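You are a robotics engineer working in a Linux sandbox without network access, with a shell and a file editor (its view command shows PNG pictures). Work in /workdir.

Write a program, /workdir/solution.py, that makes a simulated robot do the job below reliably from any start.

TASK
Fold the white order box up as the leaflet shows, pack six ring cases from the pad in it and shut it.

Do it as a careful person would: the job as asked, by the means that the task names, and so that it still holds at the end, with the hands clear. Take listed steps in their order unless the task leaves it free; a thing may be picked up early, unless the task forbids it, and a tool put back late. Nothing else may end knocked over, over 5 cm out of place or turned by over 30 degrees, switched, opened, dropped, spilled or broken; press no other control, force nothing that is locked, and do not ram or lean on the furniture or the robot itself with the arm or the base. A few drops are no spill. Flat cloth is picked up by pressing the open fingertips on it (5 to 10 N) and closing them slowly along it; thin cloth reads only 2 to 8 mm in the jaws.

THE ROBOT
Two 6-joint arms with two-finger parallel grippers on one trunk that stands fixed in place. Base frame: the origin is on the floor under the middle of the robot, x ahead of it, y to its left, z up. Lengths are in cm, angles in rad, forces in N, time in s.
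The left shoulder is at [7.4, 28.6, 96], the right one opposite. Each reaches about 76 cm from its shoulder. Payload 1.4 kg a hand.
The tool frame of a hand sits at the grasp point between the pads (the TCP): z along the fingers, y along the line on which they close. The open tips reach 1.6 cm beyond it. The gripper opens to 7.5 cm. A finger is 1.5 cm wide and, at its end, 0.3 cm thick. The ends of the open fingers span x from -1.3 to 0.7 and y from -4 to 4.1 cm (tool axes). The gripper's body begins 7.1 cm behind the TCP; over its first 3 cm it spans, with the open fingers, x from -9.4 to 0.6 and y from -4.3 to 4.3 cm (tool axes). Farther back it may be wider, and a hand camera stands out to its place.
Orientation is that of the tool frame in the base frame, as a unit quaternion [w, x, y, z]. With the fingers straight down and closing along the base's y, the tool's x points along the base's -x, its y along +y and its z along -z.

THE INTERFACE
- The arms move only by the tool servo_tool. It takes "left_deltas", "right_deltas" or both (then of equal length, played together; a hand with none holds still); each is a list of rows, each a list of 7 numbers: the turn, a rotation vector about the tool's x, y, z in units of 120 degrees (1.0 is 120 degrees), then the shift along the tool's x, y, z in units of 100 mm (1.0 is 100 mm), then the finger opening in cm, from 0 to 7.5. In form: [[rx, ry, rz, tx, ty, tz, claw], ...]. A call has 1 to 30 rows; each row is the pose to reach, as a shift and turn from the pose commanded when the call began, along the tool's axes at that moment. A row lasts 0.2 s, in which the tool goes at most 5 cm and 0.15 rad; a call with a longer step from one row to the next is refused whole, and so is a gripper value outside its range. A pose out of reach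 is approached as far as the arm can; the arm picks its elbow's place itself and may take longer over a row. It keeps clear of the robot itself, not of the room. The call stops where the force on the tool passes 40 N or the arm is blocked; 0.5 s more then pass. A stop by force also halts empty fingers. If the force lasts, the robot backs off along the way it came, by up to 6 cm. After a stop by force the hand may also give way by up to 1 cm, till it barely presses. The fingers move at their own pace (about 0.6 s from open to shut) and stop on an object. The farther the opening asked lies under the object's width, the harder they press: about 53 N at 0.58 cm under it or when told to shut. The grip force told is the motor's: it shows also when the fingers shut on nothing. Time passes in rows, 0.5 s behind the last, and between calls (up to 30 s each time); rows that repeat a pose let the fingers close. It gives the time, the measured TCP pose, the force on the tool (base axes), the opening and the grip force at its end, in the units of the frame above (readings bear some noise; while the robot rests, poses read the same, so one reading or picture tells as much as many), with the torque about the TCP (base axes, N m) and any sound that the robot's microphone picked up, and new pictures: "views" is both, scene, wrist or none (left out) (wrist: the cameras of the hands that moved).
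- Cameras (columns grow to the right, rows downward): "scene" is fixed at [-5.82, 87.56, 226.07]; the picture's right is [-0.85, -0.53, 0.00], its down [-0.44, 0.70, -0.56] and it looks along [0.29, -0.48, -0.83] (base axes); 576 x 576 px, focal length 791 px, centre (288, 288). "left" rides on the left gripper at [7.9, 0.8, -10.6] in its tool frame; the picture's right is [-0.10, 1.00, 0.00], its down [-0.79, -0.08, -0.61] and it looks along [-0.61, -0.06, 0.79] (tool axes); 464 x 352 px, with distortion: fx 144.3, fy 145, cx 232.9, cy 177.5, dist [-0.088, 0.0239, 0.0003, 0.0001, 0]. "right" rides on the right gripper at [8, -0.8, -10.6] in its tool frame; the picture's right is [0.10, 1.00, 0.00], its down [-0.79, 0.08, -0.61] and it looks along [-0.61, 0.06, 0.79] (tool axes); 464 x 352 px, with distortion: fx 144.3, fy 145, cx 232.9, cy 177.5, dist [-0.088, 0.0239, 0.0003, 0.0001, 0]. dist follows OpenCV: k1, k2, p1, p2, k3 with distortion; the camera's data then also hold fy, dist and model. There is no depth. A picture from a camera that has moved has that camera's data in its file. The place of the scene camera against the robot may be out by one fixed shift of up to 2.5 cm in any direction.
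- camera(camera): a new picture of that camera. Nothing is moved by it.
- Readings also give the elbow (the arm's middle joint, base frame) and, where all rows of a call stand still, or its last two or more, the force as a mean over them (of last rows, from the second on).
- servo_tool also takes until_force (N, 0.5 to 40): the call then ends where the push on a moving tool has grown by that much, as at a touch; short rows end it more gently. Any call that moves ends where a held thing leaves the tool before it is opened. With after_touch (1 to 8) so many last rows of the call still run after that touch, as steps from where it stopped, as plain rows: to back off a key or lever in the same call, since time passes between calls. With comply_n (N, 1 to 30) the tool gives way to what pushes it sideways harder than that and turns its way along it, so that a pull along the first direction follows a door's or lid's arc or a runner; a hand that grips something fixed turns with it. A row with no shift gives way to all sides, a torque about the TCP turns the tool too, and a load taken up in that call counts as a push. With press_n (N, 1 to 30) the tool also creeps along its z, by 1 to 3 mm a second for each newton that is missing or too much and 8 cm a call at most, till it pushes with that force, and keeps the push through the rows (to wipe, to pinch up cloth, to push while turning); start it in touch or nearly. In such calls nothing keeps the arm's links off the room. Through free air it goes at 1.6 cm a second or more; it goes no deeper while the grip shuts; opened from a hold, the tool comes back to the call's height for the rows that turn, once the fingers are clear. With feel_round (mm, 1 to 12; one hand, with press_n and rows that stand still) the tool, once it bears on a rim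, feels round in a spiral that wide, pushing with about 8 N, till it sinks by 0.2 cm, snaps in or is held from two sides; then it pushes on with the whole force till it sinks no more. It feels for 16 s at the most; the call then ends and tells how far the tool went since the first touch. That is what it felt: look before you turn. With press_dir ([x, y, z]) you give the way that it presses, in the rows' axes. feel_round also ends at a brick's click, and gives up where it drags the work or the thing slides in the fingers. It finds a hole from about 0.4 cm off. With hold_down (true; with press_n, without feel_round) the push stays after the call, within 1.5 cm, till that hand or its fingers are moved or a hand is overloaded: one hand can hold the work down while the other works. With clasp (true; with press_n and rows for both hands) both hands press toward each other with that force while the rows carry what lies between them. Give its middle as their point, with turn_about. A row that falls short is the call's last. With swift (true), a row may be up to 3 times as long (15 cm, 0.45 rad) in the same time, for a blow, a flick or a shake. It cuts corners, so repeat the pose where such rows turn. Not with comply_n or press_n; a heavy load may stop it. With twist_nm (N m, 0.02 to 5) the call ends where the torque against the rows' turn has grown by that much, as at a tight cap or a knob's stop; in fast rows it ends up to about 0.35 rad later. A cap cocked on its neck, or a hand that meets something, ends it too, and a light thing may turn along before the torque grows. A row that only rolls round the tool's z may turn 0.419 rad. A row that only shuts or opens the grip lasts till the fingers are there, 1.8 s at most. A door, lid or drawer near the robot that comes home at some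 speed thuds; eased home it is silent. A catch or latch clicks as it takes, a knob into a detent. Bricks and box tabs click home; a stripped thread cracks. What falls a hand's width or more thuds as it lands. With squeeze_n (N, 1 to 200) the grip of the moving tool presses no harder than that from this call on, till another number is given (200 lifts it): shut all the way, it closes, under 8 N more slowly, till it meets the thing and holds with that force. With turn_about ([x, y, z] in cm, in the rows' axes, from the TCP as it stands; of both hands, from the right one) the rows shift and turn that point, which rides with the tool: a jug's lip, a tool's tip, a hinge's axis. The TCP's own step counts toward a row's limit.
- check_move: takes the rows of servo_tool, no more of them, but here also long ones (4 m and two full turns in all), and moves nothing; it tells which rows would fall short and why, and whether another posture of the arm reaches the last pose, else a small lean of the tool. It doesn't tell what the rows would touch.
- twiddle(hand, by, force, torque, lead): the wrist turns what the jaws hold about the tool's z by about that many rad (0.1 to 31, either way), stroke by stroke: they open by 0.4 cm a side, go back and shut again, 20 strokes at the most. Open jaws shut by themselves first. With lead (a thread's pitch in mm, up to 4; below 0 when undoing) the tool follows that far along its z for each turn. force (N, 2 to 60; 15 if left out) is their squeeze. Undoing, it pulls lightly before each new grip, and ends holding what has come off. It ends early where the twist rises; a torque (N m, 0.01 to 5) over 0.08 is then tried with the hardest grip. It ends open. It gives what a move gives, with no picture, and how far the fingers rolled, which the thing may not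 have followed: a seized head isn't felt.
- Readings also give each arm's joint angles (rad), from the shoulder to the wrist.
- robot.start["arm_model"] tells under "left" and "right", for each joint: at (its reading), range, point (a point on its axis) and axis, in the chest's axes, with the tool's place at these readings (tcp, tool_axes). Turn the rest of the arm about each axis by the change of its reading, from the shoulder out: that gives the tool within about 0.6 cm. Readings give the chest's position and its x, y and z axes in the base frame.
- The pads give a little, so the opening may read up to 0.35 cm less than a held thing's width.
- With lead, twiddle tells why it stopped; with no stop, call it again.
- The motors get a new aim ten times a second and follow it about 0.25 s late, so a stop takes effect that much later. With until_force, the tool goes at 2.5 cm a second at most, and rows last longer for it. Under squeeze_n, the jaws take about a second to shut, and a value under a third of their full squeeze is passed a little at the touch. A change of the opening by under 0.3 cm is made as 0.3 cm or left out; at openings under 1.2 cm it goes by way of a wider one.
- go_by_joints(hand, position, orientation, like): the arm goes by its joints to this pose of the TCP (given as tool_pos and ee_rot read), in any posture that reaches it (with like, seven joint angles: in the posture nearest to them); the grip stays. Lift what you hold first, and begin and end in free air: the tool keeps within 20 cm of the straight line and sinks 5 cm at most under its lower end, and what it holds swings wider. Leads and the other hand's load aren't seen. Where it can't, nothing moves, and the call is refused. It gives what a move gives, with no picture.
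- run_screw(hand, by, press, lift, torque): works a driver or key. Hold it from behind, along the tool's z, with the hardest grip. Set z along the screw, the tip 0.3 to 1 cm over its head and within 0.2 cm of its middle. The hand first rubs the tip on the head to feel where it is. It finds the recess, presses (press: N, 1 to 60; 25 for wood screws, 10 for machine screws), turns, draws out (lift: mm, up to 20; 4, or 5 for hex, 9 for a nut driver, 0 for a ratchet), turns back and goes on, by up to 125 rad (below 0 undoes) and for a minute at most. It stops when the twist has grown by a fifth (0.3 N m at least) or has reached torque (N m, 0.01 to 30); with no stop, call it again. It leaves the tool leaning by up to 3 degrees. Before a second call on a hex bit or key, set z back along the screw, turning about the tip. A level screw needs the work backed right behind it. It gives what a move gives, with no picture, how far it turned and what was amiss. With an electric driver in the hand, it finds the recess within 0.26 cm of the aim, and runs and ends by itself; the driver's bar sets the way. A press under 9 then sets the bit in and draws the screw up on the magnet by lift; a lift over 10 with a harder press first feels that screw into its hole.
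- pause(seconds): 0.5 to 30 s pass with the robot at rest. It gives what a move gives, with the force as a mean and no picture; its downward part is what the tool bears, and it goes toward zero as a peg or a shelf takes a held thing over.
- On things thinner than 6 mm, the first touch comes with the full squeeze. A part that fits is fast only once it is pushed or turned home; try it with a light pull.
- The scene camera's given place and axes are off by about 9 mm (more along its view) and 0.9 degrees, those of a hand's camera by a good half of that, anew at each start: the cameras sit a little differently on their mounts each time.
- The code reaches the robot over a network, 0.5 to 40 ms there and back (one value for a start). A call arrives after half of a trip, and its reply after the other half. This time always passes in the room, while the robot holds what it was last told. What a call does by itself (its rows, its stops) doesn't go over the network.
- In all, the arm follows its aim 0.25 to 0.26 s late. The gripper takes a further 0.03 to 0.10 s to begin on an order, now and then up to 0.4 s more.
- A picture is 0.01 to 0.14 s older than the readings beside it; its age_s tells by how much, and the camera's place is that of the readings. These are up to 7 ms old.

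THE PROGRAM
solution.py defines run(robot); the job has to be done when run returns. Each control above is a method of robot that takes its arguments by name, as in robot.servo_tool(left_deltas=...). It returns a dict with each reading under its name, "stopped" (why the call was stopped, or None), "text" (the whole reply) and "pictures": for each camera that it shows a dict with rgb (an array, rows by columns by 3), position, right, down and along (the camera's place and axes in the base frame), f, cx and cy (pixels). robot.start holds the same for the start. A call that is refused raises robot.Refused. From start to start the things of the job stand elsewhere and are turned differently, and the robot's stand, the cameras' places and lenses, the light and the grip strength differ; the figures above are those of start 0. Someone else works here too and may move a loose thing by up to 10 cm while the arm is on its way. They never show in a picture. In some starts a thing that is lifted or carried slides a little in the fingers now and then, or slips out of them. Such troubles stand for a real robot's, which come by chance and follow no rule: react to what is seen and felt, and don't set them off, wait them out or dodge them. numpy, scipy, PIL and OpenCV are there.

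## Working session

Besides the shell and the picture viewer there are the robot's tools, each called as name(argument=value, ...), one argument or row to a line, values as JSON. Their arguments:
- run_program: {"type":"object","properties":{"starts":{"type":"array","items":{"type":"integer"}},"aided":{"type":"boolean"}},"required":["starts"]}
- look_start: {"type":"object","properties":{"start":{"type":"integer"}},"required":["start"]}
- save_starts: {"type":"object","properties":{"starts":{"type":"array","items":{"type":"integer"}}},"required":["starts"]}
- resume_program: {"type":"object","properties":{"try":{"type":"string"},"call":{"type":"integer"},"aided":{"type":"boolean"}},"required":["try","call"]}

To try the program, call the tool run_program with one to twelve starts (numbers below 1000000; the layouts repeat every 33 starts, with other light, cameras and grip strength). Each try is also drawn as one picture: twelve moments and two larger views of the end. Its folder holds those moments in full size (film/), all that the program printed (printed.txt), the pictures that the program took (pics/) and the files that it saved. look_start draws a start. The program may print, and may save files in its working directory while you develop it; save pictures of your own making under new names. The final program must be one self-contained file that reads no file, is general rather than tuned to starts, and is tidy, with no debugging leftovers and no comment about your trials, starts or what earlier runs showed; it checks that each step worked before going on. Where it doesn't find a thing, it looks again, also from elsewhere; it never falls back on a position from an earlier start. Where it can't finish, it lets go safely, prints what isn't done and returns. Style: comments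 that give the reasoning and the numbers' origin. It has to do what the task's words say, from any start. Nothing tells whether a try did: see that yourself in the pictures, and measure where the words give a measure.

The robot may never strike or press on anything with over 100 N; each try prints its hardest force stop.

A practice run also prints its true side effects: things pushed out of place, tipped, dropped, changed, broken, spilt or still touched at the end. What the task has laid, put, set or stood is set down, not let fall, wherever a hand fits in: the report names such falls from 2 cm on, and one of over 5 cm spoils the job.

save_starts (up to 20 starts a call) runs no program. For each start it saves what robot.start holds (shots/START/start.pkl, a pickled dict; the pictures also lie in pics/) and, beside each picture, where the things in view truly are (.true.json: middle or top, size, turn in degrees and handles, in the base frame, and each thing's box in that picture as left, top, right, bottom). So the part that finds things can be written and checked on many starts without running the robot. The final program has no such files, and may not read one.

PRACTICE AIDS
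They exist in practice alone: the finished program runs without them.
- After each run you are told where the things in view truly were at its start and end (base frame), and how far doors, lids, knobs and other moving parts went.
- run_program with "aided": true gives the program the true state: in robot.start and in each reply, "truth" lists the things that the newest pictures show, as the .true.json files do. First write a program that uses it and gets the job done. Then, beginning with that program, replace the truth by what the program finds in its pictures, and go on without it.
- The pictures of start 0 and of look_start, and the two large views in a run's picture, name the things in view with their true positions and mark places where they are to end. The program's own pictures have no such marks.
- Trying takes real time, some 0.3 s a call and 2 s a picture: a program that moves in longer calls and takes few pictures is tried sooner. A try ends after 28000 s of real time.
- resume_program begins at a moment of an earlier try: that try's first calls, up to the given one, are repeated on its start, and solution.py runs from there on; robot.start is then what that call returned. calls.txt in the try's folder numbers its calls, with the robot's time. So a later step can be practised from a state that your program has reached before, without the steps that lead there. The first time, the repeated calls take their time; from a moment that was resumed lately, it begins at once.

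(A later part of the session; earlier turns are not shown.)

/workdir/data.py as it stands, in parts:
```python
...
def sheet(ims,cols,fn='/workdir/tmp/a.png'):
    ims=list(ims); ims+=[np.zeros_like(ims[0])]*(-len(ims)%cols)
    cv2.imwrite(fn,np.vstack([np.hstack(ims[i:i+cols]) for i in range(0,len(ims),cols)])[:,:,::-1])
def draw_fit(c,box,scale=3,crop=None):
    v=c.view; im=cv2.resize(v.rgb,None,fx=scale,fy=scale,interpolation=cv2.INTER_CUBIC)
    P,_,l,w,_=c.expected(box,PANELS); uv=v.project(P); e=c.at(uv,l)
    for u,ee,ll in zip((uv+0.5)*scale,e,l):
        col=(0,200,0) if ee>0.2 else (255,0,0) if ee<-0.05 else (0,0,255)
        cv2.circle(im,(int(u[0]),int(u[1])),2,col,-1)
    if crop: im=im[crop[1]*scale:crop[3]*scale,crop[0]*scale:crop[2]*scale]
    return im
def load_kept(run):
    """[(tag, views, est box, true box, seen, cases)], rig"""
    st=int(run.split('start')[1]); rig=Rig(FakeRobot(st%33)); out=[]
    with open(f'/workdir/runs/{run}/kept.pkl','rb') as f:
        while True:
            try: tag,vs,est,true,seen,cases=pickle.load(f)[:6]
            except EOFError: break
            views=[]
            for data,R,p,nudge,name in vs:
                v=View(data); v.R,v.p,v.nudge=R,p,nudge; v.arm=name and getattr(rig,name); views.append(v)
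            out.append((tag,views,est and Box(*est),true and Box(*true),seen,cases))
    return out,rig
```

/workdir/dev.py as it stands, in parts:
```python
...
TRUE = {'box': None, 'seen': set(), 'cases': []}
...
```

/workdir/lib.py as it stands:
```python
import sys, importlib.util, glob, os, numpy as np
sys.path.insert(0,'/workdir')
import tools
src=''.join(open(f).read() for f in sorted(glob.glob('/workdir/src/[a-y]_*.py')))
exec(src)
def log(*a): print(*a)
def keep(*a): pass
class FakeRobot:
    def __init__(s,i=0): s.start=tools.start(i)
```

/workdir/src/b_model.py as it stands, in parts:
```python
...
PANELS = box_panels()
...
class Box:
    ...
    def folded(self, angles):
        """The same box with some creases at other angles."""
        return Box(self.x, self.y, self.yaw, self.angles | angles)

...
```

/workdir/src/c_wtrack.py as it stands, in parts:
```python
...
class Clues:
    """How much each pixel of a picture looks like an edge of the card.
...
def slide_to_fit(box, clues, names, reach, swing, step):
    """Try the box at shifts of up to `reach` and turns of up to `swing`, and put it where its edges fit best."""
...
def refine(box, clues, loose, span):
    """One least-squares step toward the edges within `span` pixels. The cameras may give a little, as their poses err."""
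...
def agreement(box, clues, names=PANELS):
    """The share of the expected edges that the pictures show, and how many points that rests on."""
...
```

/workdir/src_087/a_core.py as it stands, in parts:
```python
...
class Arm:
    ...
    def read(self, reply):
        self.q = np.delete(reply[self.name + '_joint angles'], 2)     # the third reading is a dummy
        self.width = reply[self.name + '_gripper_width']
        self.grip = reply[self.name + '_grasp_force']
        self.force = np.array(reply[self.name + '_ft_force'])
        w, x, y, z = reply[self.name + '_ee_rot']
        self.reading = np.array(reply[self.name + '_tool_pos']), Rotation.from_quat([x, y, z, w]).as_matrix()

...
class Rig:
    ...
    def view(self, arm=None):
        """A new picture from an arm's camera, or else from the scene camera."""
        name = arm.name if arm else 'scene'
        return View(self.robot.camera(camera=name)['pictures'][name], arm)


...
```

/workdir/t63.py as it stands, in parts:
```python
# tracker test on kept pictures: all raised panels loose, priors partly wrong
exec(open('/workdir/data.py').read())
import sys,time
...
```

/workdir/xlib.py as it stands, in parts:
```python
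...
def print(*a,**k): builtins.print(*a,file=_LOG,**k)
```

run_program(
  starts=[44,46,52,39,33,56,41,50],
  aided=true,
)

```text
start 44: the program ran to its end; ended at 1012 s after 729 calls; force stops 1, the hardest at 40 N; side effects: none; picture: runs/090_start44/film.png
truly, at the start (base frame, cm): white order box middle [46.7, 11.7, 75.1], turned 11.0 degrees; ring case middle [47.0, -24.7, 76.9], turned -17.0 degrees; white order box inside top [46.6, 11.8, 75.3], turned 11.0 degrees; ring case middle [44.4, -32.8, 76.9], turned -22.0 degrees; ring case middle [49.6, -16.6, 76.9], turned -14.0 degrees; ring case middle [42.0, -14.2, 76.9], turned -21.0 degrees; ring case middle [36.8, -30.4, 76.9], turned -15.0 degrees; ring case middle [39.4, -22.3, 76.9], turned -13.0 degrees; white order box left side middle [34.3, 9.2, 75.1], turned to 0.0 degrees (shut 90.0, open 0.0); white order box left front ear middle [36.4, -1.3, 75.1], turned to -0.0 degrees (shut 90.0, open 0.0); pad middle [43.2, -23.5, 75.3], turned -18.0 degrees; white order box left back ear middle [32.2, 19.6, 75.1], turned to 0.0 degrees (shut 90.0, open 0.0); white order box front wall middle [48.7, 1.3, 75.1], turned to -0.0 degrees (shut 90.0, open 0.0); white order box wall top middle [49.3, -1.5, 75.1], turned to 0.0 degrees (shut 90.0, open 0.0); white order box inner wall middle [49.8, -4.2, 75.1], turned to 0.0 degrees (shut 90.0, open 0.0); pink mould half middle [42.5, -45.0, 75.8], turned -84.0 degrees
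truly, at the end (base frame, cm): white order box middle [41.2, 3.4, 75.1], turned 16.0 degrees; ring case middle [45.3, 8.1, 76.6], turned 16.0 degrees; white order box inside top [41.1, 3.5, 75.3], turned 16.0 degrees; ring case middle [40.3, 6.3, 76.6], turned 16.0 degrees; ring case middle [34.8, 5.1, 76.6], turned 16.0 degrees; ring case middle [47.1, 1.9, 76.6], turned 16.0 degrees; ring case middle [42.0, 0.5, 76.6], turned 15.0 degrees; ring case middle [36.3, -1.2, 76.6], turned 16.0 degrees; white order box lid flap middle [33.0, 31.8, 76.7], turned to 52.0 degrees (shut 90.0, open 0.0); pink mould half middle [42.5, -45.0, 75.8], turned -84.0 degrees; white order box right lid wing middle [44.7, 26.3, 77.0], turned to 88.7 degrees (shut 90.0, open 0.0); white order box left lid wing middle [26.0, 20.9, 77.0], turned to 88.2 degrees (shut 90.0, open 0.0); white order box lid middle [35.4, 23.3, 75.2], turned to -0.0 degrees (shut 90.0, open 0.0); pad middle [43.2, -23.5, 75.3], turned -18.0 degrees; yellow mould half middle [55.5, -45.0, 75.8], turned -95.0 degrees; white order box back wall middle [38.2, 13.6, 75.1], turned to 0.0 degrees (shut 90.0, open 0.0)
truly, parts that move: white order box left side turns from 90 (shut) to 0 (open) degrees: 0 at the start, 0 to 146.8 on the way, 89.7 at the end; white order box left front ear turns from 90 (shut) to 0 (open) degrees: -0 at the start, -24.3 to 158.6 on the way, 89.6 at the end; white order box left back ear turns from 90 (shut) to 0 (open) degrees: 0 at the start, -24.6 to 171.5 on the way, 93.6 at the end; white order box front wall turns from 90 (shut) to 0 (open) degrees: -0 at the start, -0.7 to 90.6 on the way, 89.5 at the end; white order box wall top turns from 90 (shut) to 0 (open) degrees: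 0 at the start, -0.5 to 81.7 on the way, 79.9 at the end; white order box inner wall turns from 90 (shut) to 0 (open) degrees: 0 at the start, 0 to 122.7 on the way, 99.2 at the end; white order box left lid wing turns from 90 (shut) to 0 (open) degrees: 0 at the start, 0 to 154.4 on the way, 88.2 at the end; white order box lid flap turns from 90 (shut) to 0 (open) degrees: 0 at the start, 0 to 88.8 on the way, 52 at the end
Not done: shutting, because dev time limit.

start 46: the program ran to its end; ended at 112 s after 115 calls; force stops 1, the hardest at 40 N; side effects: none; picture: runs/090_start46/film.png
truly, at the start (base frame, cm): white order box middle [49.3, 8.0, 75.1], turned 1.0 degrees; ring case middle [46.1, -35.4, 76.9], turned 171.0 degrees; white order box inside top [49.3, 8.2, 75.3], turned 1.0 degrees; ring case middle [55.8, -28.9, 76.9], turned 172.0 degrees; ring case middle [49.9, -18.8, 76.9], turned 163.0 degrees; ring case middle [48.0, -27.1, 76.9], turned 168.0 degrees; ring case middle [57.7, -20.6, 76.9], turned 170.0 degrees; ring case middle [53.9, -37.2, 76.9], turned 164.0 degrees; white order box left side middle [36.7, 7.8, 75.1], turned to 0.0 degrees (shut 90.0, open 0.0); white order box left front ear middle [36.9, -3.0, 75.1], turned to -0.0 degrees (shut 90.0, open 0.0); white order box left back ear middle [36.5, 18.4, 75.1], turned to 0.0 degrees (shut 90.0, open 0.0); pink mould half middle [42.5, -50.0, 75.8], turned -84.0 degrees; white order box front wall middle [49.5, -2.6, 75.1], turned to -0.0 degrees (shut 90.0, open 0.0); white order box wall top middle [49.6, -5.4, 75.1], turned to 0.0 degrees (shut 90.0, open 0.0); white order box inner wall middle [49.6, -8.1, 75.1], turned to 0.0 degrees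 (shut 90.0, open 0.0); white order box back wall middle [49.1, 18.6, 75.1], turned to -0.0 degrees (shut 90.0, open 0.0)
truly, at the end (base frame, cm): white order box middle [50.1, 8.0, 75.1], turned 1.0 degrees; ring case middle [46.1, -35.4, 76.9], turned 171.0 degrees; white order box inside top [50.1, 8.1, 75.3], turned 1.0 degrees; ring case middle [55.8, -28.9, 76.9], turned 172.0 degrees; ring case middle [51.1, -22.6, 76.9], turned 152.0 degrees; ring case middle [48.0, -27.1, 76.9], turned 168.0 degrees; ring case middle [57.7, -20.6, 76.9], turned 170.0 degrees; ring case middle [53.9, -37.2, 76.9], turned 164.0 degrees; white order box left lid wing middle [38.2, 28.9, 75.2], turned to 0.2 degrees (shut 90.0, open 0.0); pink mould half middle [42.5, -50.0, 75.8], turned -84.0 degrees; white order box lid flap middle [49.7, 38.4, 75.2], turned to 0.0 degrees (shut 90.0, open 0.0); white order box lid middle [49.8, 28.7, 75.2], turned to -0.3 degrees (shut 90.0, open 0.0); white order box left back ear middle [37.3, 18.4, 75.2], turned to 1.0 degrees (shut 90.0, open 0.0); pad middle [51.9, -28.0, 75.3], turned 167.0 degrees; perforated flask middle [55.5, 57.0, 82.5], turned -90.0 degrees; yellow mould half middle [55.5, -50.0, 75.8], turned -95.0 degrees
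truly, parts that move: white order box left side turns from 90 (shut) to 0 (open) degrees: 0 at the start, 0 to 0.4 on the way, 0.4 at the end; white order box left front ear turns from 90 (shut) to 0 (open) degrees: -0 at the start, -0 to 0.5 on the way, 0.5 at the end; white order box left back ear turns from 90 (shut) to 0 (open) degrees: 0 at the start, 0 to 1 on the way, 1 at the end; white order box front wall turns from 90 (shut) to 0 (open) degrees: -0 at the start, -0 to 0.9 on the way, 0.7 at the end; white order box wall top turns from 90 (shut) to 0 (open) degrees: 0 at the start, -0.1 to 0 on the way, -0.1 at the end; white order box inner wall turns from 90 (shut) to 0 (open) degrees: 0 at the start, 0 to 0.1 on the way, 0.1 at the end; white order box back wall turns from 90 (shut) to 0 (open) degrees: -0 at the start, -0.1 to 0.4 on the way, 0.2 at the end; white order box left lid wing turns from 90 (shut) to 0 (open) degrees: 0 at the start, 0 to 0.2 on the way, 0.2 at the end
Not done: folding, packing, shutting, because the box is not to be seen.

start 52: the program ran to its end; ended at 496 s after 360 calls; force stops 0; side effects: none; picture: runs/090_start52/film.png
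truly, at the start (base frame, cm): white order box middle [38.9, 27.6, 75.1], turned -16.0 degrees; ring case middle [42.6, -25.0, 76.9], turned 162.0 degrees; white order box inside top [38.9, 27.7, 75.3], turned -16.0 degrees; ring case middle [39.4, -6.5, 76.9], turned 161.0 degrees; ring case middle [44.9, -16.8, 76.9], turned 170.0 degrees; ring case middle [34.9, -22.9, 76.9], turned 169.0 degrees; ring case middle [37.2, -14.7, 76.9], turned 166.0 degrees; ring case middle [47.1, -8.6, 76.9], turned 168.0 degrees; pad middle [41.0, -15.7, 75.3], turned 165.0 degrees; white order box inner wall middle [34.3, 12.1, 75.1], turned to 0.0 degrees (shut 90.0, open 0.0); white order box wall top middle [35.1, 14.7, 75.1], turned to -0.0 degrees (shut 90.0, open 0.0); white order box front wall middle [35.9, 17.4, 75.1], turned to -0.0 degrees (shut 90.0, open 0.0); white order box left front ear middle [23.8, 20.8, 75.1], turned to -0.0 degrees (shut 90.0, open 0.0); pink mould half middle [32.5, -40.0, 75.8], turned -84.0 degrees; white order box right front ear middle [47.9, 13.7, 75.1], turned to -0.0 degrees (shut 90.0, open 0.0); yellow mould half middle [45.5, -40.0, 75.8], turned -95.0 degrees
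truly, at the end (base frame, cm): white order box middle [41.2, 14.1, 75.1], turned -8.0 degrees; ring case middle [42.6, -25.0, 76.9], turned 162.0 degrees; white order box inside top [41.2, 14.3, 75.3], turned -8.0 degrees; ring case middle [39.4, -6.5, 76.9], turned 161.0 degrees; ring case middle [44.9, -16.8, 76.9], turned 170.0 degrees; ring case middle [34.9, -22.9, 76.9], turned 169.0 degrees; ring case middle [37.2, -14.7, 76.9], turned 166.0 degrees; ring case middle [47.1, -8.6, 76.9], turned 168.0 degrees; pink mould half middle [32.5, -40.0, 75.8], turned -84.0 degrees; white order box left lid wing middle [32.5, 36.5, 75.2], turned to 0.3 degrees (shut 90.0, open 0.0); white order box lid flap middle [45.1, 43.7, 76.5], turned to 41.4 degrees (shut 90.0, open 0.0); white order box left back ear middle [34.7, 22.6, 77.8], turned to 94.7 degrees (shut 90.0, open 0.0); yellow mould half middle [45.5, -40.0, 75.8], turned -95.0 degrees; white order box lid middle [43.9, 34.6, 75.2], turned to -0.0 degrees (shut 90.0, open 0.0); mould clamp middle [40.5, -55.0, 78.8], turned -90.0 degrees; white order box back wall middle [42.6, 24.6, 75.2], turned to 0.0 degrees (shut 90.0, open 0.0)
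truly, parts that move: white order box inner wall turns from 90 (shut) to 0 (open) degrees: 0 at the start, 0 to 63.4 on the way, 31.8 at the end; white order box wall top turns from 90 (shut) to 0 (open) degrees: -0 at the start, -0.5 to 96 on the way, 50.4 at the end; white order box front wall turns from 90 (shut) to 0 (open) degrees: -0 at the start, -1 to 89.7 on the way, 47.6 at the end; white order box left front ear turns from 90 (shut) to 0 (open) degrees: -0 at the start, -24.2 to 157.5 on the way, 86.3 at the end; white order box right front ear turns from 90 (shut) to 0 (open) degrees: -0 at the start, -8.3 to 156.1 on the way, 85.2 at the end; white order box left back ear turns from 90 (shut) to 0 (open) degrees: 0 at the start, -24.5 to 172 on the way, 94.7 at the end; white order box left side turns from 90 (shut) to 0 (open) degrees: 0 at the start, 0 to 146.9 on the way, 85.8 at the end; white order box back wall turns from 90 (shut) to 0 (open) degrees: -0 at the start, -0.6 to 0.4 on the way, 0 at the end
Not done: folding, packing, shutting, because the box is not to be seen.

start 39: the program ran to its end; ended at 961 s after 659 calls; force stops 0; side effects: none; picture: runs/090_start39/film.png
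truly, at the start (base frame, cm): white order box middle [43.8, 23.0, 75.1], turned -12.0 degrees; ring case middle [35.3, -8.8, 76.9], turned 77.0 degrees; white order box inside top [43.8, 23.2, 75.3], turned -12.0 degrees; ring case middle [36.6, -0.9, 76.9], turned 84.0 degrees; ring case middle [45.0, -2.3, 76.9], turned 81.0 degrees; ring case middle [52.0, -11.6, 76.9], turned 83.0 degrees; ring case middle [53.3, -3.7, 76.9], turned 76.0 degrees; ring case middle [43.6, -10.2, 76.9], turned 85.0 degrees; white order box left side middle [31.4, 25.5, 75.1], turned to 0.0 degrees (shut 90.0, open 0.0); white order box left front ear middle [29.3, 15.0, 75.1], turned to -0.0 degrees (shut 90.0, open 0.0); white order box front wall middle [41.6, 12.6, 75.1], turned to -0.0 degrees (shut 90.0, open 0.0); white order box wall top middle [41.1, 9.9, 75.1], turned to 0.0 degrees (shut 90.0, open 0.0); white order box inner wall middle [40.5, 7.2, 75.1], turned to 0.0 degrees (shut 90.0, open 0.0); pad middle [44.3, -6.2, 75.3], turned 80.0 degrees; white order box left back ear middle [33.5, 35.9, 75.1], turned to 0.0 degrees (shut 90.0, open 0.0); pink mould half middle [32.5, -30.0, 75.8], turned -84.0 degrees
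truly, at the end (base frame, cm): white order box middle [40.8, 14.3, 75.1], turned 1.0 degrees; ring case middle [35.3, -8.8, 76.9], turned 77.0 degrees; white order box inside top [40.8, 14.5, 75.3], turned 1.0 degrees; ring case middle [36.6, -0.9, 76.9], turned 84.0 degrees; ring case middle [45.0, -2.3, 76.9], turned 81.0 degrees; ring case middle [52.0, -11.6, 76.9], turned 83.0 degrees; ring case middle [53.3, -3.7, 76.9], turned 76.0 degrees; ring case middle [43.6, -10.2, 76.9], turned 85.0 degrees; white order box left lid wing middle [30.8, 35.2, 77.0], turned to 89.3 degrees (shut 90.0, open 0.0); white order box lid flap middle [40.4, 44.0, 76.7], turned to 50.6 degrees (shut 90.0, open 0.0); pink mould half middle [32.5, -30.0, 75.8], turned -84.0 degrees; mould clamp middle [40.5, -45.0, 78.8], turned -90.0 degrees; white order box lid middle [40.5, 35.0, 75.2], turned to -0.0 degrees (shut 90.0, open 0.0); white order box left back ear middle [33.3, 21.8, 77.6], turned to 94.2 degrees (shut 90.0, open 0.0); yellow mould half middle [45.5, -30.0, 75.8], turned -95.0 degrees; white order box right lid wing middle [50.1, 35.5, 77.0], turned to 91.8 degrees (shut 90.0, open 0.0)
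truly, parts that move: white order box left side turns from 90 (shut) to 0 (open) degrees: 0 at the start, 0 to 140.5 on the way, 89.6 at the end; white order box left front ear turns from 90 (shut) to 0 (open) degrees: -0 at the start, -9 to 172 on the way, 89.6 at the end; white order box front wall turns from 90 (shut) to 0 (open) degrees: -0 at the start, -1.1 to 90.6 on the way, 89.5 at the end; white order box wall top turns from 90 (shut) to 0 (open) degrees: 0 at the start, -0.5 to 83 on the way, 81.2 at the end; white order box inner wall turns from 90 (shut) to 0 (open) degrees: 0 at the start, 0 to 123.9 on the way, 97.8 at the end; white order box left back ear turns from 90 (shut) to 0 (open) degrees: 0 at the start, -9.2 to 172 on the way, 94.2 at the end; white order box left lid wing turns from 90 (shut) to 0 (open) degrees: 0 at the start, 0 to 158.1 on the way, 89.3 at the end; white order box back wall turns from 90 (shut) to 0 (open) degrees: -0 at the start, -0.7 to 0.4 on the way, 0 at the end
Not done: folding, packing, shutting, because the box is not to be seen.

start 33: the program ran to its end; ended at 374 s after 257 calls; force stops 0; side effects: none; picture: runs/090_start33/film.png
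truly, at the start (base frame, cm): white order box middle [51.7, 14.9, 75.1], turned 22.0 degrees; ring case middle [52.5, -34.9, 76.9], turned 126.0 degrees; white order box inside top [51.6, 15.0, 75.3], turned 22.0 degrees; ring case middle [59.0, -29.5, 76.9], turned 134.0 degrees; ring case middle [65.6, -24.1, 76.9], turned 132.0 degrees; ring case middle [60.5, -17.9, 76.9], turned 125.0 degrees; ring case middle [47.4, -28.7, 76.9], turned 133.0 degrees; ring case middle [54.0, -23.3, 76.9], turned 130.0 degrees; white order box left side middle [40.0, 10.2, 75.1], turned to 0.0 degrees (shut 90.0, open 0.0); white order box left front ear middle [44.0, 0.2, 75.1], turned to -0.0 degrees (shut 90.0, open 0.0); white order box left back ear middle [36.0, 20.0, 75.1], turned to 0.0 degrees (shut 90.0, open 0.0); white order box left lid wing middle [33.1, 30.1, 75.1], turned to 0.0 degrees (shut 90.0, open 0.0); white order box front wall middle [55.6, 5.0, 75.1], turned to -0.0 degrees (shut 90.0, open 0.0); white order box wall top middle [56.7, 2.4, 75.1], turned to 0.0 degrees (shut 90.0, open 0.0); white order box back wall middle [47.7, 24.7, 75.1], turned to -0.0 degrees (shut 90.0, open 0.0); pink mould half middle [47.5, -45.0, 75.8], turned -84.0 degrees
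truly, at the end (base frame, cm): white order box middle [45.0, 13.2, 75.2], turned -16.0 degrees; ring case middle [52.5, -34.9, 76.9], turned 126.0 degrees; white order box inside top [45.1, 13.4, 75.3], turned -16.0 degrees; ring case middle [59.0, -29.5, 76.9], turned 134.0 degrees; ring case middle [65.6, -24.1, 76.9], turned 132.0 degrees; ring case middle [60.5, -17.9, 76.9], turned 125.0 degrees; ring case middle [47.4, -28.7, 76.9], turned 133.0 degrees; ring case middle [54.0, -23.3, 76.9], turned 130.0 degrees; white order box left back ear middle [37.4, 26.4, 77.5], turned to -0.3 degrees (shut 90.0, open 0.0); white order box left lid wing middle [39.7, 36.7, 75.2], turned to 0.1 degrees (shut 90.0, open 0.0); pink mould half middle [47.5, -45.0, 75.8], turned -84.0 degrees; white order box left side middle [34.5, 16.3, 77.5], turned to 71.4 degrees (shut 90.0, open 0.0); white order box lid middle [50.8, 33.1, 75.1], turned to 0.0 degrees (shut 90.0, open 0.0); white order box back wall middle [48.0, 23.4, 75.2], turned to -0.0 degrees (shut 90.0, open 0.0); white order box lid flap middle [53.4, 42.4, 75.2], turned to 0.1 degrees (shut 90.0, open 0.0); pad middle [56.5, -26.4, 75.3], turned 129.0 degrees
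truly, parts that move: white order box left side turns from 90 (shut) to 0 (open) degrees: 0 at the start, 0 to 128.6 on the way, 71.4 at the end; white order box left front ear turns from 90 (shut) to 0 (open) degrees: -0 at the start, -0.3 to 0.2 on the way, -0.3 at the end; white order box left back ear turns from 90 (shut) to 0 (open) degrees: 0 at the start, -0.3 to 0.4 on the way, -0.3 at the end; white order box left lid wing turns from 90 (shut) to 0 (open) degrees: 0 at the start, 0 to 0.1 on the way, 0.1 at the end; white order box front wall turns from 90 (shut) to 0 (open) degrees: -0 at the start, -0.1 to 0.4 on the way, 0.1 at the end; white order box wall top turns from 90 (shut) to 0 (open) degrees: 0 at the start, -0.1 to 0 on the way, -0.1 at the end; white order box back wall turns from 90 (shut) to 0 (open) degrees: -0 at the start, -0.6 to 0.3 on the way, -0 at the end; white order box lid flap turns from 90 (shut) to 0 (open) degrees: 0 at the start, 0 to 0.1 on the way, 0.1 at the end
Not done: folding, packing, shutting, because the left side does not stay up.

start 56: the program ran to its end; ended at 512 s after 318 calls; force stops 0; side effects: none; picture: runs/090_start56/film.png
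truly, at the start (base frame, cm): white order box middle [42.6, 5.2, 75.1], turned 20.0 degrees; ring case middle [45.8, -19.2, 76.9], turned -169.0 degrees; white order box inside top [42.6, 5.3, 75.3], turned 20.0 degrees; ring case middle [53.5, -17.1, 76.9], turned -162.0 degrees; ring case middle [58.1, -33.4, 76.9], turned -168.0 degrees; ring case middle [50.4, -35.6, 76.9], turned -161.0 degrees; ring case middle [48.1, -27.4, 76.9], turned -164.0 degrees; ring case middle [55.8, -25.2, 76.9], turned -160.0 degrees; white order box left side middle [30.8, 0.8, 75.1], turned to 0.0 degrees (shut 90.0, open 0.0); white order box left front ear middle [34.6, -9.3, 75.1], turned to -0.0 degrees (shut 90.0, open 0.0); white order box left back ear middle [27.1, 10.7, 75.1], turned to 0.0 degrees (shut 90.0, open 0.0); pink mould half middle [37.5, -50.0, 75.8], turned -84.0 degrees; white order box front wall middle [46.3, -4.8, 75.1], turned to -0.0 degrees (shut 90.0, open 0.0); white order box back wall middle [38.9, 15.1, 75.1], turned to -0.0 degrees (shut 90.0, open 0.0); white order box wall top middle [47.3, -7.4, 75.1], turned to 0.0 degrees (shut 90.0, open 0.0); white order box left lid wing middle [24.4, 20.8, 75.1], turned to 0.0 degrees (shut 90.0, open 0.0)
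truly, at the end (base frame, cm): white order box middle [40.2, 13.9, 75.1], turned -1.0 degrees; ring case middle [45.8, -19.2, 76.9], turned -169.0 degrees; white order box inside top [40.2, 14.1, 75.3], turned -1.0 degrees; ring case middle [53.5, -17.1, 76.9], turned -162.0 degrees; ring case middle [58.1, -33.4, 76.9], turned -168.0 degrees; ring case middle [50.4, -35.6, 76.9], turned -161.0 degrees; ring case middle [48.1, -27.4, 76.9], turned -164.0 degrees; ring case middle [55.8, -25.2, 76.9], turned -160.0 degrees; white order box left lid wing middle [29.0, 35.1, 75.2], turned to 0.1 degrees (shut 90.0, open 0.0); white order box lid middle [40.6, 34.6, 75.1], turned to -0.0 degrees (shut 90.0, open 0.0); white order box lid flap middle [40.8, 44.3, 75.2], turned to 0.0 degrees (shut 90.0, open 0.0); pink mould half middle [37.5, -50.0, 75.8], turned -84.0 degrees; white order box left back ear middle [32.6, 21.6, 77.9], turned to 95.9 degrees (shut 90.0, open 0.0); white order box back wall middle [40.4, 24.5, 75.1], turned to 0.0 degrees (shut 90.0, open 0.0); perforated flask middle [50.5, 57.0, 82.5], turned -90.0 degrees; white order box right lid wing middle [52.2, 34.7, 75.2], turned to 0.9 degrees (shut 90.0, open 0.0)
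truly, parts that move: white order box left side turns from 90 (shut) to 0 (open) degrees: 0 at the start, 0 to 140.1 on the way, 83.4 at the end; white order box left front ear turns from 90 (shut) to 0 (open) degrees: -0 at the start, -8.1 to 165.9 on the way, 88.2 at the end; white order box left back ear turns from 90 (shut) to 0 (open) degrees: 0 at the start, -8.4 to 172 on the way, 95.9 at the end; white order box front wall turns from 90 (shut) to 0 (open) degrees: -0 at the start, -1.2 to 90.5 on the way, 52.1 at the end; white order box back wall turns from 90 (shut) to 0 (open) degrees: -0 at the start, -0.2 to 0.2 on the way, 0 at the end; white order box wall top turns from 90 (shut) to 0 (open) degrees: 0 at the start, -0.3 to 69.6 on the way, 36.8 at the end; white order box left lid wing turns from 90 (shut) to 0 (open) degrees: 0 at the start, 0 to 0.1 on the way, 0.1 at the end; white order box lid flap turns from 90 (shut) to 0 (open) degrees: 0 at the start, 0 to 0.1 on the way, 0 at the end
Not done: folding, packing, shutting, because the box is not to be seen.

start 41: the program ran to its end; ended at 974 s after 664 calls; force stops 15, the hardest at 46 N; side effects: tree flask was pushed out of place; picture: runs/090_start41/film.png
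truly, at the start (base frame, cm): white order box middle [38.3, 5.5, 75.1], turned -14.0 degrees; ring case middle [41.7, -37.8, 76.9], turned 42.0 degrees; white order box inside top [38.3, 5.6, 75.3], turned -14.0 degrees; ring case middle [37.2, -19.6, 76.9], turned 43.0 degrees; ring case middle [42.5, -26.2, 76.9], turned 40.0 degrees; ring case middle [47.9, -32.8, 76.9], turned 35.0 degrees; ring case middle [31.0, -24.6, 76.9], turned 36.0 degrees; ring case middle [36.3, -31.2, 76.9], turned 44.0 degrees; white order box left front ear middle [23.4, -1.9, 75.1], turned to -0.0 degrees (shut 90.0, open 0.0); white order box front wall middle [35.7, -4.9, 75.1], turned to -0.0 degrees (shut 90.0, open 0.0); pink mould half middle [32.5, -50.0, 75.8], turned -84.0 degrees; white order box wall top middle [35.0, -7.6, 75.1], turned to 0.0 degrees (shut 90.0, open 0.0); white order box left side middle [26.0, 8.5, 75.1], turned to 0.0 degrees (shut 90.0, open 0.0); white order box inner wall middle [34.4, -10.2, 75.1], turned to 0.0 degrees (shut 90.0, open 0.0); pad middle [39.4, -28.7, 75.3], turned 39.0 degrees; yellow mould half middle [45.5, -50.0, 75.8], turned -95.0 degrees
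truly, at the end (base frame, cm): white order box middle [41.0, 14.1, 75.2], turned 0.0 degrees; ring case middle [41.7, -37.8, 76.9], turned 42.0 degrees; white order box inside top [41.0, 14.3, 75.3], turned 0.0 degrees; ring case middle [37.2, -19.6, 76.9], turned 43.0 degrees; ring case middle [42.5, -26.2, 76.9], turned 40.0 degrees; ring case middle [47.9, -32.8, 76.9], turned 35.0 degrees; ring case middle [31.0, -24.6, 76.9], turned 36.0 degrees; ring case middle [36.3, -31.2, 76.9], turned 44.0 degrees; white order box left lid wing middle [29.6, 35.2, 75.8], turned to 21.4 degrees (shut 90.0, open 0.0); white order box lid flap middle [41.0, 43.8, 76.7], turned to 51.2 degrees (shut 90.0, open 0.0); pink mould half middle [32.5, -50.0, 75.8], turned -84.0 degrees; white order box lid middle [41.0, 34.9, 75.1], turned to 0.1 degrees (shut 90.0, open 0.0); pad middle [39.4, -28.7, 75.3], turned 39.0 degrees; white order box left back ear middle [33.6, 21.8, 77.6], turned to 94.1 degrees (shut 90.0, open 0.0); white order box back wall middle [41.0, 24.8, 75.2], turned to -0.1 degrees (shut 90.0, open 0.0); yellow mould half middle [45.5, -50.0, 75.8], turned -95.0 degrees
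truly, parts that move: white order box left front ear turns from 90 (shut) to 0 (open) degrees: -0 at the start, -4.1 to 160.1 on the way, 89.6 at the end; white order box front wall turns from 90 (shut) to 0 (open) degrees: -0 at the start, -1.1 to 90.7 on the way, 89.5 at the end; white order box wall top turns from 90 (shut) to 0 (open) degrees: 0 at the start, -0.1 to 81 on the way, 79 at the end; white order box left side turns from 90 (shut) to 0 (open) degrees: 0 at the start, 0 to 138.5 on the way, 89.6 at the end; white order box inner wall turns from 90 (shut) to 0 (open) degrees: 0 at the start, 0 to 126.2 on the way, 100 at the end; white order box left lid wing turns from 90 (shut) to 0 (open) degrees: 0 at the start, 0 to 21.5 on the way, 21.4 at the end; white order box lid flap turns from 90 (shut) to 0 (open) degrees: 0 at the start, 0 to 87.2 on the way, 51.2 at the end; white order box lid turns from 90 (shut) to 0 (open) degrees: -0 at the start, -0.7 to 3.5 on the way, 0.1 at the end
Not done: folding, packing, shutting, because the box is not to be seen.

start 50: the program ran to its end; ended at 370 s after 248 calls; force stops 0; side effects: none; picture: runs/090_start50/film.png
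truly, at the start (base frame, cm): white order box middle [51.0, 13.5, 75.1], turned -172.0 degrees; ring case middle [52.0, -37.6, 76.9], turned -94.0 degrees; white order box inside top [51.0, 13.3, 75.3], turned -172.0 degrees; ring case middle [52.7, -29.7, 76.9], turned -90.0 degrees; ring case middle [60.5, -38.3, 76.9], turned -91.0 degrees; ring case middle [43.6, -37.0, 76.9], turned -99.0 degrees; ring case middle [44.2, -29.0, 76.9], turned -92.0 degrees; ring case middle [61.1, -30.3, 76.9], turned -98.0 degrees; white order box right back ear middle [39.9, 1.3, 75.1], turned to 0.0 degrees (shut 90.0, open 0.0); white order box right side middle [38.5, 11.8, 75.1], turned to 0.0 degrees (shut 90.0, open 0.0); white order box right lid wing middle [42.3, -8.9, 75.1], turned to 0.0 degrees (shut 90.0, open 0.0); white order box right front ear middle [37.0, 22.4, 75.1], turned to -0.0 degrees (shut 90.0, open 0.0); white order box back wall middle [52.4, 3.0, 75.1], turned to -0.0 degrees (shut 90.0, open 0.0); pink mould half middle [42.5, -50.0, 75.8], turned -84.0 degrees; white order box lid middle [53.7, -7.1, 75.1], turned to -0.0 degrees (shut 90.0, open 0.0); white order box front wall middle [49.5, 24.0, 75.1], turned to -0.0 degrees (shut 90.0, open 0.0)
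truly, at the end (base frame, cm): white order box middle [39.8, 13.2, 75.1], turned 5.0 degrees; ring case middle [52.0, -37.6, 76.9], turned -94.0 degrees; white order box inside top [39.8, 13.3, 75.3], turned 5.0 degrees; ring case middle [52.7, -29.7, 76.9], turned -90.0 degrees; ring case middle [60.5, -38.3, 76.9], turned -91.0 degrees; ring case middle [43.6, -37.0, 76.9], turned -99.0 degrees; ring case middle [44.2, -29.0, 76.9], turned -92.0 degrees; ring case middle [61.1, -30.3, 76.9], turned -98.0 degrees; white order box left lid wing middle [26.6, 33.2, 75.2], turned to 0.7 degrees (shut 90.0, open 0.0); white order box lid flap middle [37.3, 43.5, 75.2], turned to 0.1 degrees (shut 90.0, open 0.0); white order box lid middle [38.1, 33.8, 75.1], turned to -0.0 degrees (shut 90.0, open 0.0); pink mould half middle [42.5, -50.0, 75.8], turned -84.0 degrees; white order box left back ear middle [26.4, 22.7, 75.2], turned to 0.6 degrees (shut 90.0, open 0.0); white order box back wall middle [39.0, 23.8, 75.1], turned to 0.0 degrees (shut 90.0, open 0.0); white order box right lid wing middle [49.7, 35.1, 75.2], turned to 0.2 degrees (shut 90.0, open 0.0); white order box right back ear middle [49.7, 24.6, 77.6], turned to -9.7 degrees (shut 90.0, open 0.0)
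truly, parts that move: white order box right back ear turns from 90 (shut) to 0 (open) degrees: 0 at the start, -24.8 to 0 on the way, -9.7 at the end; white order box right side turns from 90 (shut) to 0 (open) degrees: 0 at the start, 0 to 146.9 on the way, 85.8 at the end; white order box right lid wing turns from 90 (shut) to 0 (open) degrees: 0 at the start, 0 to 0.2 on the way, 0.2 at the end; white order box right front ear turns from 90 (shut) to 0 (open) degrees: -0 at the start, -24.5 to 0.5 on the way, -9.5 at the end; white order box back wall turns from 90 (shut) to 0 (open) degrees: -0 at the start, -0.8 to 0.4 on the way, 0 at the end; white order box lid turns from 90 (shut) to 0 (open) degrees: -0 at the start, -0.9 to -0 on the way, -0 at the end; white order box front wall turns from 90 (shut) to 0 (open) degrees: -0 at the start, -0 to 0.6 on the way, 0.1 at the end; white order box inner wall turns from 90 (shut) to 0 (open) degrees: -0 at the start, -0 to 0.1 on the way, 0.1 at the end
Not done: folding, packing, shutting, because the right side does not come off the table.
```

```bash
cd /workdir; cp -r src src_090; grep -v resync runs/090_start44/log.txt | cut -c1-135 | sed 's/^ *//; s/the force on the tool passed.*/FORCE/' | sed -n '10,125p'
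```

```text
#91/99s carry
#93/103s lift left side
#103/120s see 0.73/366 at 47.6 11.9 11 err 0.5 0.2 0.4 ls=11 rs=22(19) iw=2?
place 47.64 11.86 11.39 -> 41.0 14 -8
#105/124s carry
#116/142s see 0.69/430 at 41.4 14.3 -7 err 0.4 0.2 -0.3 ls=41 rs=20 iw=2?
#118/146s overbend left side
pressed 44 [-6.   0.7 39.3] w 1.3 f 20 true 146 mv [ 2.9 -0.7]
#130/174s see 0.69/504 at 42.0 14.2 -7 err 0.4 0.0 -0.1 ls=84 rs=20 iw=1 lfe=-6 lbe=-4?
#130/174s overbend left side
pressed 42 [-4.6  0.7 40.7] w 1.3 f 20 true 147 mv [ 1.3 -0.5]
#142/204s see 0.69/504 at 42.5 14.3 -7 err 0.4 0.1 -0.1 ls=87 rs=21 iw=1 lfe=-8 lbe=-8?
#142/204s overbend right side
STOP stopped in row 30 (left hand): the arm was blocked (hand on something outside); the commanded pose is now the measured one
pressed 54 [-2.3  2.6 59.3] w 1.0 f 2 true 130 mv [-0.3 -0.2]
#155/236s see 0.59/546 at 42.5 14.0 -7 err 0.5 0.1 -0.0 ls=86 rs=85 iw=2 lfe=-8 lbe=-8? rfe=-7 rbe=-2?
#155/236s lift inner wall
#165/251s see 0.55/491 at 42.6 14.2 -7 err 0.5 0.0 -0.2 ls=86 rs=85 iw=21 lfe=-8? lbe=-8? rfe=-5(-9) rbe=-2(-9)
#171/254s see 0.64/593 at 42.5 14.4 -7 err 0.4 0.2 -0.0 ls=86 rs=86 iw=17? lfe=-8? lbe=-8 rfe=-8? rbe=-2(-9)
#177/265s fold_ear left back ear
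#181/277s fold_ear right back ear
#194/299s see 0.71/582 at 42.4 14.2 -7 err 0.3 0.0 -0.4 ls=76 rs=69 iw=18? lfe=-7 lbe=96 rfe=-9 rbe=94
#200/302s see 0.67/443 at 42.6 14.1 -7 err 0.5 -0.1 -0.2 ls=75 rs=69 iw=22(18) lfe=-7 lbe=95 rfe=-8 rbe=93?
#203/308s fold_ear left front ear
#207/321s fold_ear right front ear
#220/342s see 0.68/445 at 42.6 14.3 -7 err 0.5 0.1 -0.1 ls=72 rs=70 iw=22(18) lfe=88 lbe=96 rfe=90 rbe=93?
#220/342s stand left side
#223/354s stand right side
#232/369s see 0.56/546 at 43.0 13.9 -7 err 0.5 -0.1 -0.5 ls=86 rs=86 lfe=88 rfe=90 lbe=96 rbe=93? fw=5(0) iw=9(18)
#232/369s raise_front
#248/395s see 0.49/564 at 43.1 14.0 -7 err 0.6 -0.0 -0.3 ls=86 rs=87 lfe=88 rfe=89 lbe=96 rbe=93? fw=50(46) iw=17(20)
#248/395s lock_front
STOP stopped in row 23 (right hand): the held thing left the tool; the commanded pose is now the measured one
STOP stopped in row 2 (right hand): the held thing left the tool; the commanded pose is now the measured one
#259/416s press_tabs
SOUND #265/422s heard: click, click
#276/435s see 0.53/458 at 42.9 13.8 -7 err 0.4 -0.2 -0.3 ls=90 rs=90 lfe=90 rfe=90 lbe=94? rbe=93 fw=90 iw=90(99) !wt=90(80)
FRONT DONE
#282/440s see 0.58/403 at 42.7 14.5 -7 err 0.2 0.5 -0.3 lbe=96? rbe=93 llw=-0 rlw=1 lf=1
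#282/440s lift lid flap
STOP stopped in row 12 (left hand): FORCE
#292/450s see 0.58/398 at 42.6 14.2 -8 err 0.1 0.4 -0.6 lbe=95 rbe=93 llw=0 rlw=1 lf=2
#292/450s lift lid flap
#302/463s see 0.57/401 at 42.5 14.0 -8 err 0.1 0.4 -0.6 lbe=95 rbe=93 llw=-0 rlw=1 lf=23(20)
#302/463s stand lid flap
#311/475s see 0.56/413 at 42.2 14.4 -8 err 0.1 0.4 -0.1 lbe=95 rbe=93 llw=0 rlw=1 lf=46
#311/475s roll_onto left lid wing
#322/493s BAD 0.42/475 at 42.2 15.0 -9 err 0.2 0.9 -0.6 lbe=103(94) rbe=98(92) llw=2(26) rlw=-0 lf=2(51)
#322/493s BAD 0.43/475 at 42.2 14.8 -9 err 0.2 0.7 -0.6 lbe=101(94) rbe=97(92) llw=-0(26) rlw=-1 lf=2(51)
#328/498s BAD 0.43/389 at 42.2 15.0 -8 err 0.2 0.9 -0.2 lbe=93 rbe=97? llw=-1(26) rlw=3 lf=-5(51)
#328/498s see 0.52/401 at 42.3 14.6 -8 err 0.3 0.5 -0.0 lbe=102(94) rbe=96? llw=-2(26) rlw=3 lf=54(51)
#328/498s roll_onto left lid wing
#339/517s see 0.54/488 at 42.1 14.5 -8 err 0.0 0.3 -0.1 lbe=96 rbe=93 llw=23(27) rlw=1 lf=53
#339/517s roll_onto right lid wing
#350/536s see 0.52/488 at 41.6 14.9 -9 err 0.1 0.4 -0.0 lbe=95 rbe=92 llw=27 rlw=18 lf=53
#350/536s overbend left lid wing
pressed 42 [-3.8  0.2 41.1] w 1.1 f 26 true 154 mv [ 1.2 -0.1]
#362/565s see 0.55/572 at 42.2 15.2 -9 err 0.2 0.4 0.3 lbe=94 rbe=91 llw=90 rlw=17 lf=51
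#362/565s overbend right lid wing
STOP stopped in row 30 (left hand): the arm was blocked (hand on something outside); the commanded pose is now the measured one
pressed 54 [-2.2  1.9 57.5] w 0.8 f 0 true 134 mv [-0.4  0.3]
#375/597s see 0.50/503 at 42.4 15.8 -9 err 0.2 0.4 0.3 lbe=94 rbe=91 llw=90 rlw=-7(89) lf=51
#375/597s roll_onto right lid wing
#386/616s BAD 0.37/452 at 41.8 17.0 -10 err 0.1 1.2 0.4 lbe=95 rbe=100(92) llw=94(88) rlw=2(89) lf=-0(52)
#386/616s BAD 0.37/453 at 41.8 17.0 -10 err 0.1 1.2 0.4 lbe=104(94) rbe=100(92) llw=94(88) rlw=2(89) lf=1(52)
#392/620s BAD 0.42/389 at 42.0 17.1 -9 err 0.3 1.3 0.7 lbe=105(94) rbe=101? llw=92(88) rlw=-11(89) lf=-6(52)
#392/620s see 0.51/430 at 41.8 16.2 -10 err 0.1 0.4 0.2 lbe=94 rbe=92? llw=89 rlw=92(89) lf=52
WINGS DONE
#398/625s BAD 0.45/380 at 42.2 16.8 -10 err 0.5 1.0 0.5 lbe=109(94) rbe=108(92) bw=93(0) l=83? lf=61? !wt=90(80)
#398/625s BAD 0.36/495 at 42.2 16.7 -10 err 0.5 0.9 0.4 lbe=104(94) rbe=103(92) bw=76(0) l=112? lf=-10? !wt=90(80)
#404/632s see 0.52/604 at 42.0 16.0 -10 err 0.3 0.2 0.4 lbe=93 rbe=91 bw=3(0) l=-3(-0) lf=24(52)
place 41.96 15.97 -9.6 -> 41.0 4 0
#419/639s BAD 0.34/413 at 42.2 16.5 -10 err 0.5 0.7 0.1 lbe=105? rbe=103(92) bw=96? l=93? lf=24? !wt=90(80)
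#419/639s BAD 0.46/360 at 42.3 16.5 -10 err 0.6 0.7 0.4 lbe=107? rbe=107(92) bw=96? l=81? lf=60? !wt=90(80)
#425/645s BAD 0.45/307 at 42.2 16.6 -10 err 0.5 0.8 0.4 lbe=91 rbe=108(92) bw=93(0) l=82? lf=64? !wt=90(80)
#425/645s see 0.51/556 at 42.0 15.8 -10 err 0.3 0.0 0.2 lbe=93 rbe=91 bw=2 l=-2? lf=28? !wt=90(80)
#425/645s carry
#436/666s BAD 0.44/500 at 41.3 4.8 1 err 0.5 0.6 0.7 lbe=101(94) rbe=102(92) bw=91(0) l=107? lf=41? !wt=90(80)
#436/666s see 0.52/329 at 41.2 4.7 0 err 0.4 0.5 0.4 lbe=103(94) rbe=103(92) bw=88(0) l=88? lf=47? !wt=90(80)
#448/675s BAD 0.47/372 at 41.1 4.5 0 err 0.3 0.3 0.4 lbe=93 rbe=91 bw=94(0) l=86(-0) lf=25(52)
#448/675s see 0.50/302 at 41.1 4.4 0 err 0.3 0.2 0.4 lbe=93 rbe=91 bw=94(0) l=83(-0) lf=37(52)
#448/675s raise_back
cannot raise_back the lid is out of reach
place 41.07 4.43 0.38 -> 41.0 4 -8
#466/698s BAD 0.47/482 at 41.3 4.5 0 err 0.5 0.3 0.4 lbe=96 rbe=100? bw=97? l=105? lf=37? !wt=90(80)
#466/698s see 0.55/293 at 41.3 4.3 0 err 0.5 0.1 0.4 lbe=95 rbe=97? bw=96? l=79? lf=60? !wt=90(80)
#466/698s carry
#477/717s BAD 0.43/329 at 41.1 4.3 -8 err 0.6 0.5 0.4 lbe=107? rbe=104(92) bw=82? l=93? lf=55? !wt=90(80)
#477/717s see 0.54/299 at 41.0 3.6 -8 err 0.5 -0.2 0.5 lbe=92? rbe=90 bw=94? l=81? lf=66? !wt=90(80)
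#487/728s see 0.48/448 at 40.9 4.1 -8 err 0.4 0.3 0.4 lbe=92 rbe=91 bw=95(0) l=104(-0) lf=15(52)
#487/728s raise_back
cannot raise_back the lid is out of reach
place 40.85 4.11 -7.64 -> 41.0 2.01 0
#504/748s BAD 0.47/457 at 41.0 3.7 -8 err 0.5 -0.1 0.5 lbe=91 rbe=90? bw=94? l=107? lf=50? !wt=90(80)
#504/748s BAD 0.44/407 at 41.1 4.2 -8 err 0.6 0.4 0.4 lbe=104(94) rbe=103? bw=100? l=79? lf=52? !wt=90(80)
#510/754s see 0.53/269 at 41.0 3.8 -7 err 0.5 -0.0 0.5 lbe=94 rbe=91 bw=94(0) l=80(-0) lf=70? !wt=90(80)
#510/754s carry
#521/770s BAD 0.47/486 at 41.6 2.2 1 err 0.6 0.0 0.5 lbe=93 rbe=92 bw=95(0) l=106? lf=37? !wt=90(80)
#521/770s BAD 0.46/485 at 41.6 2.2 0 err 0.6 0.0 0.5 lbe=93 rbe=92 bw=94(0) l=106? lf=37? !wt=90(80)
#527/776s see 0.53/263 at 41.6 2.5 0 err 0.6 0.3 0.4 lbe=95? rbe=92 bw=97? l=79? lf=72? !wt=90(80)
#537/785s see 0.49/457 at 41.2 2.6 1 err 0.2 0.4 0.6 lbe=92 rbe=93 bw=96(0) l=106(-0) lf=2(52)
#537/785s raise_back
cannot raise_back the lid is out of reach
place 41.21 2.58 0.57 -> 41.0 4 16
#554/805s BAD 0.47/480 at 41.6 2.0 0 err 0.6 -0.2 0.3 lbe=91(94) rbe=90? bw=93? l=104? lf=50? !wt=90(80)
#554/805s BAD 0.42/405 at 41.5 2.7 0 err 0.5 0.5 0.2 lbe=-7(94) rbe=101? bw=84? l=108? lf=-4? !wt=90(80)
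#560/811s BAD 0.37/357 at 41.5 2.4 0 err 0.5 0.2 0.4 lbe=96 rbe=94(92) bw=96(0) l=101(-0) lf=8? !wt=90(80)
#560/811s BAD 0.42/419 at 41.6 2.4 0 err 0.6 0.2 0.5 lbe=95 rbe=95(92) bw=96(0) l=104(-0) lf=51? !wt=90(80)
#566/818s BAD 0.44/488 at 41.6 2.5 -0 err 0.6 0.3 -0.1 lbe=103? rbe=98(92) bw=2? l=-2? lf=52? !wt=90(80)
#566/818s BAD 0.41/491 at 41.6 2.6 0 err 0.6 0.4 0.4 lbe=103? rbe=102(92) bw=87? l=113? lf=30? !wt=90(80)
#572/824s see 0.50/241 at 41.7 2.2 -0 err 0.7 -0.0 -0.4 lbe=94 rbe=91 bw=95(0) l=81(-0) lf=76? !wt=90(80)
#572/824s carry
#583/841s BAD 0.46/498 at 41.4 4.3 16 err 0.4 0.5 0.3 lbe=100(94) rbe=102(92) bw=100(0) l=100? lf=40? !wt=90(80)
#583/841s BAD 0.47/497 at 41.3 4.4 16 err 0.3 0.6 0.2 lbe=104(94) rbe=103(92) bw=98(0) l=101? lf=44? !wt=90(80)
#589/848s see 0.50/346 at 41.4 4.0 16 err 0.4 0.2 0.2 lbe=94? rbe=92 bw=95? l=85? lf=55? !wt=90(80)
#599/856s see 0.52/418 at 41.1 4.0 16 err 0.1 0.2 0.1 lbe=91 rbe=91 bw=93(0) l=107(-0) lf=6(52)
```

```bash
cd /workdir; cat > t64.py <<'E'
# overlay of the TRUE box (pose refined locally) : t64.py run stamp [run stamp ...]
exec(open('/workdir/data.py').read())
import sys
def stamps(run):
    out=[]
    with open(f'/workdir/runs/{run}/kept.pkl','rb') as f:
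        while True:
            try: out.append(int(pickle.load(f)[6][1:].split('/')[0]))
            except EOFError: return out
ims=[]
for run,st in zip(sys.argv[1::2],sys.argv[2::2]):
    K,rig=load_kept(run); tag,views,est,T,seen,_=K[stamps(run).index(int(st))]
    clues=[Clues(v) for v in views]; box=T.folded({})
    s0=agreement(box,clues)[0]
    slide_to_fit(box,clues,PANELS,0.9,1,0.3)
    for span in (3,2,2): refine(box,clues,[],span)
    print(run,st,'%.2f -> %.2f'%(s0,agreement(box,clues)[0]),np.round([box.x-T.x,box.y-T.y,box.yaw-T.yaw],1),[c.view.nudge[3:].round(1).tolist() for c in clues])
    ims+=[draw_fit(c,box,2,(32,0,432,260)) for c in clues]
sheet(ims,2)
E
python t64.py 090_start44 322 090_start44 398 090_start44 448
```

```text
090_start44 322 0.23 -> 0.50 [0.3 0.4 0.1] [[0.1, 0.0, -0.0], [-0.1, -0.0, -0.0]]
090_start44 398 0.18 -> 0.47 [0.4 0.2 0.5] [[0.0, -0.1, -0.1], [-0.0, 0.1, -0.1]]
090_start44 448 0.22 -> 0.53 [0.4 0.3 0.2] [[0.0, -0.0, 0.1], [-0.0, 0.0, 0.1]]
```

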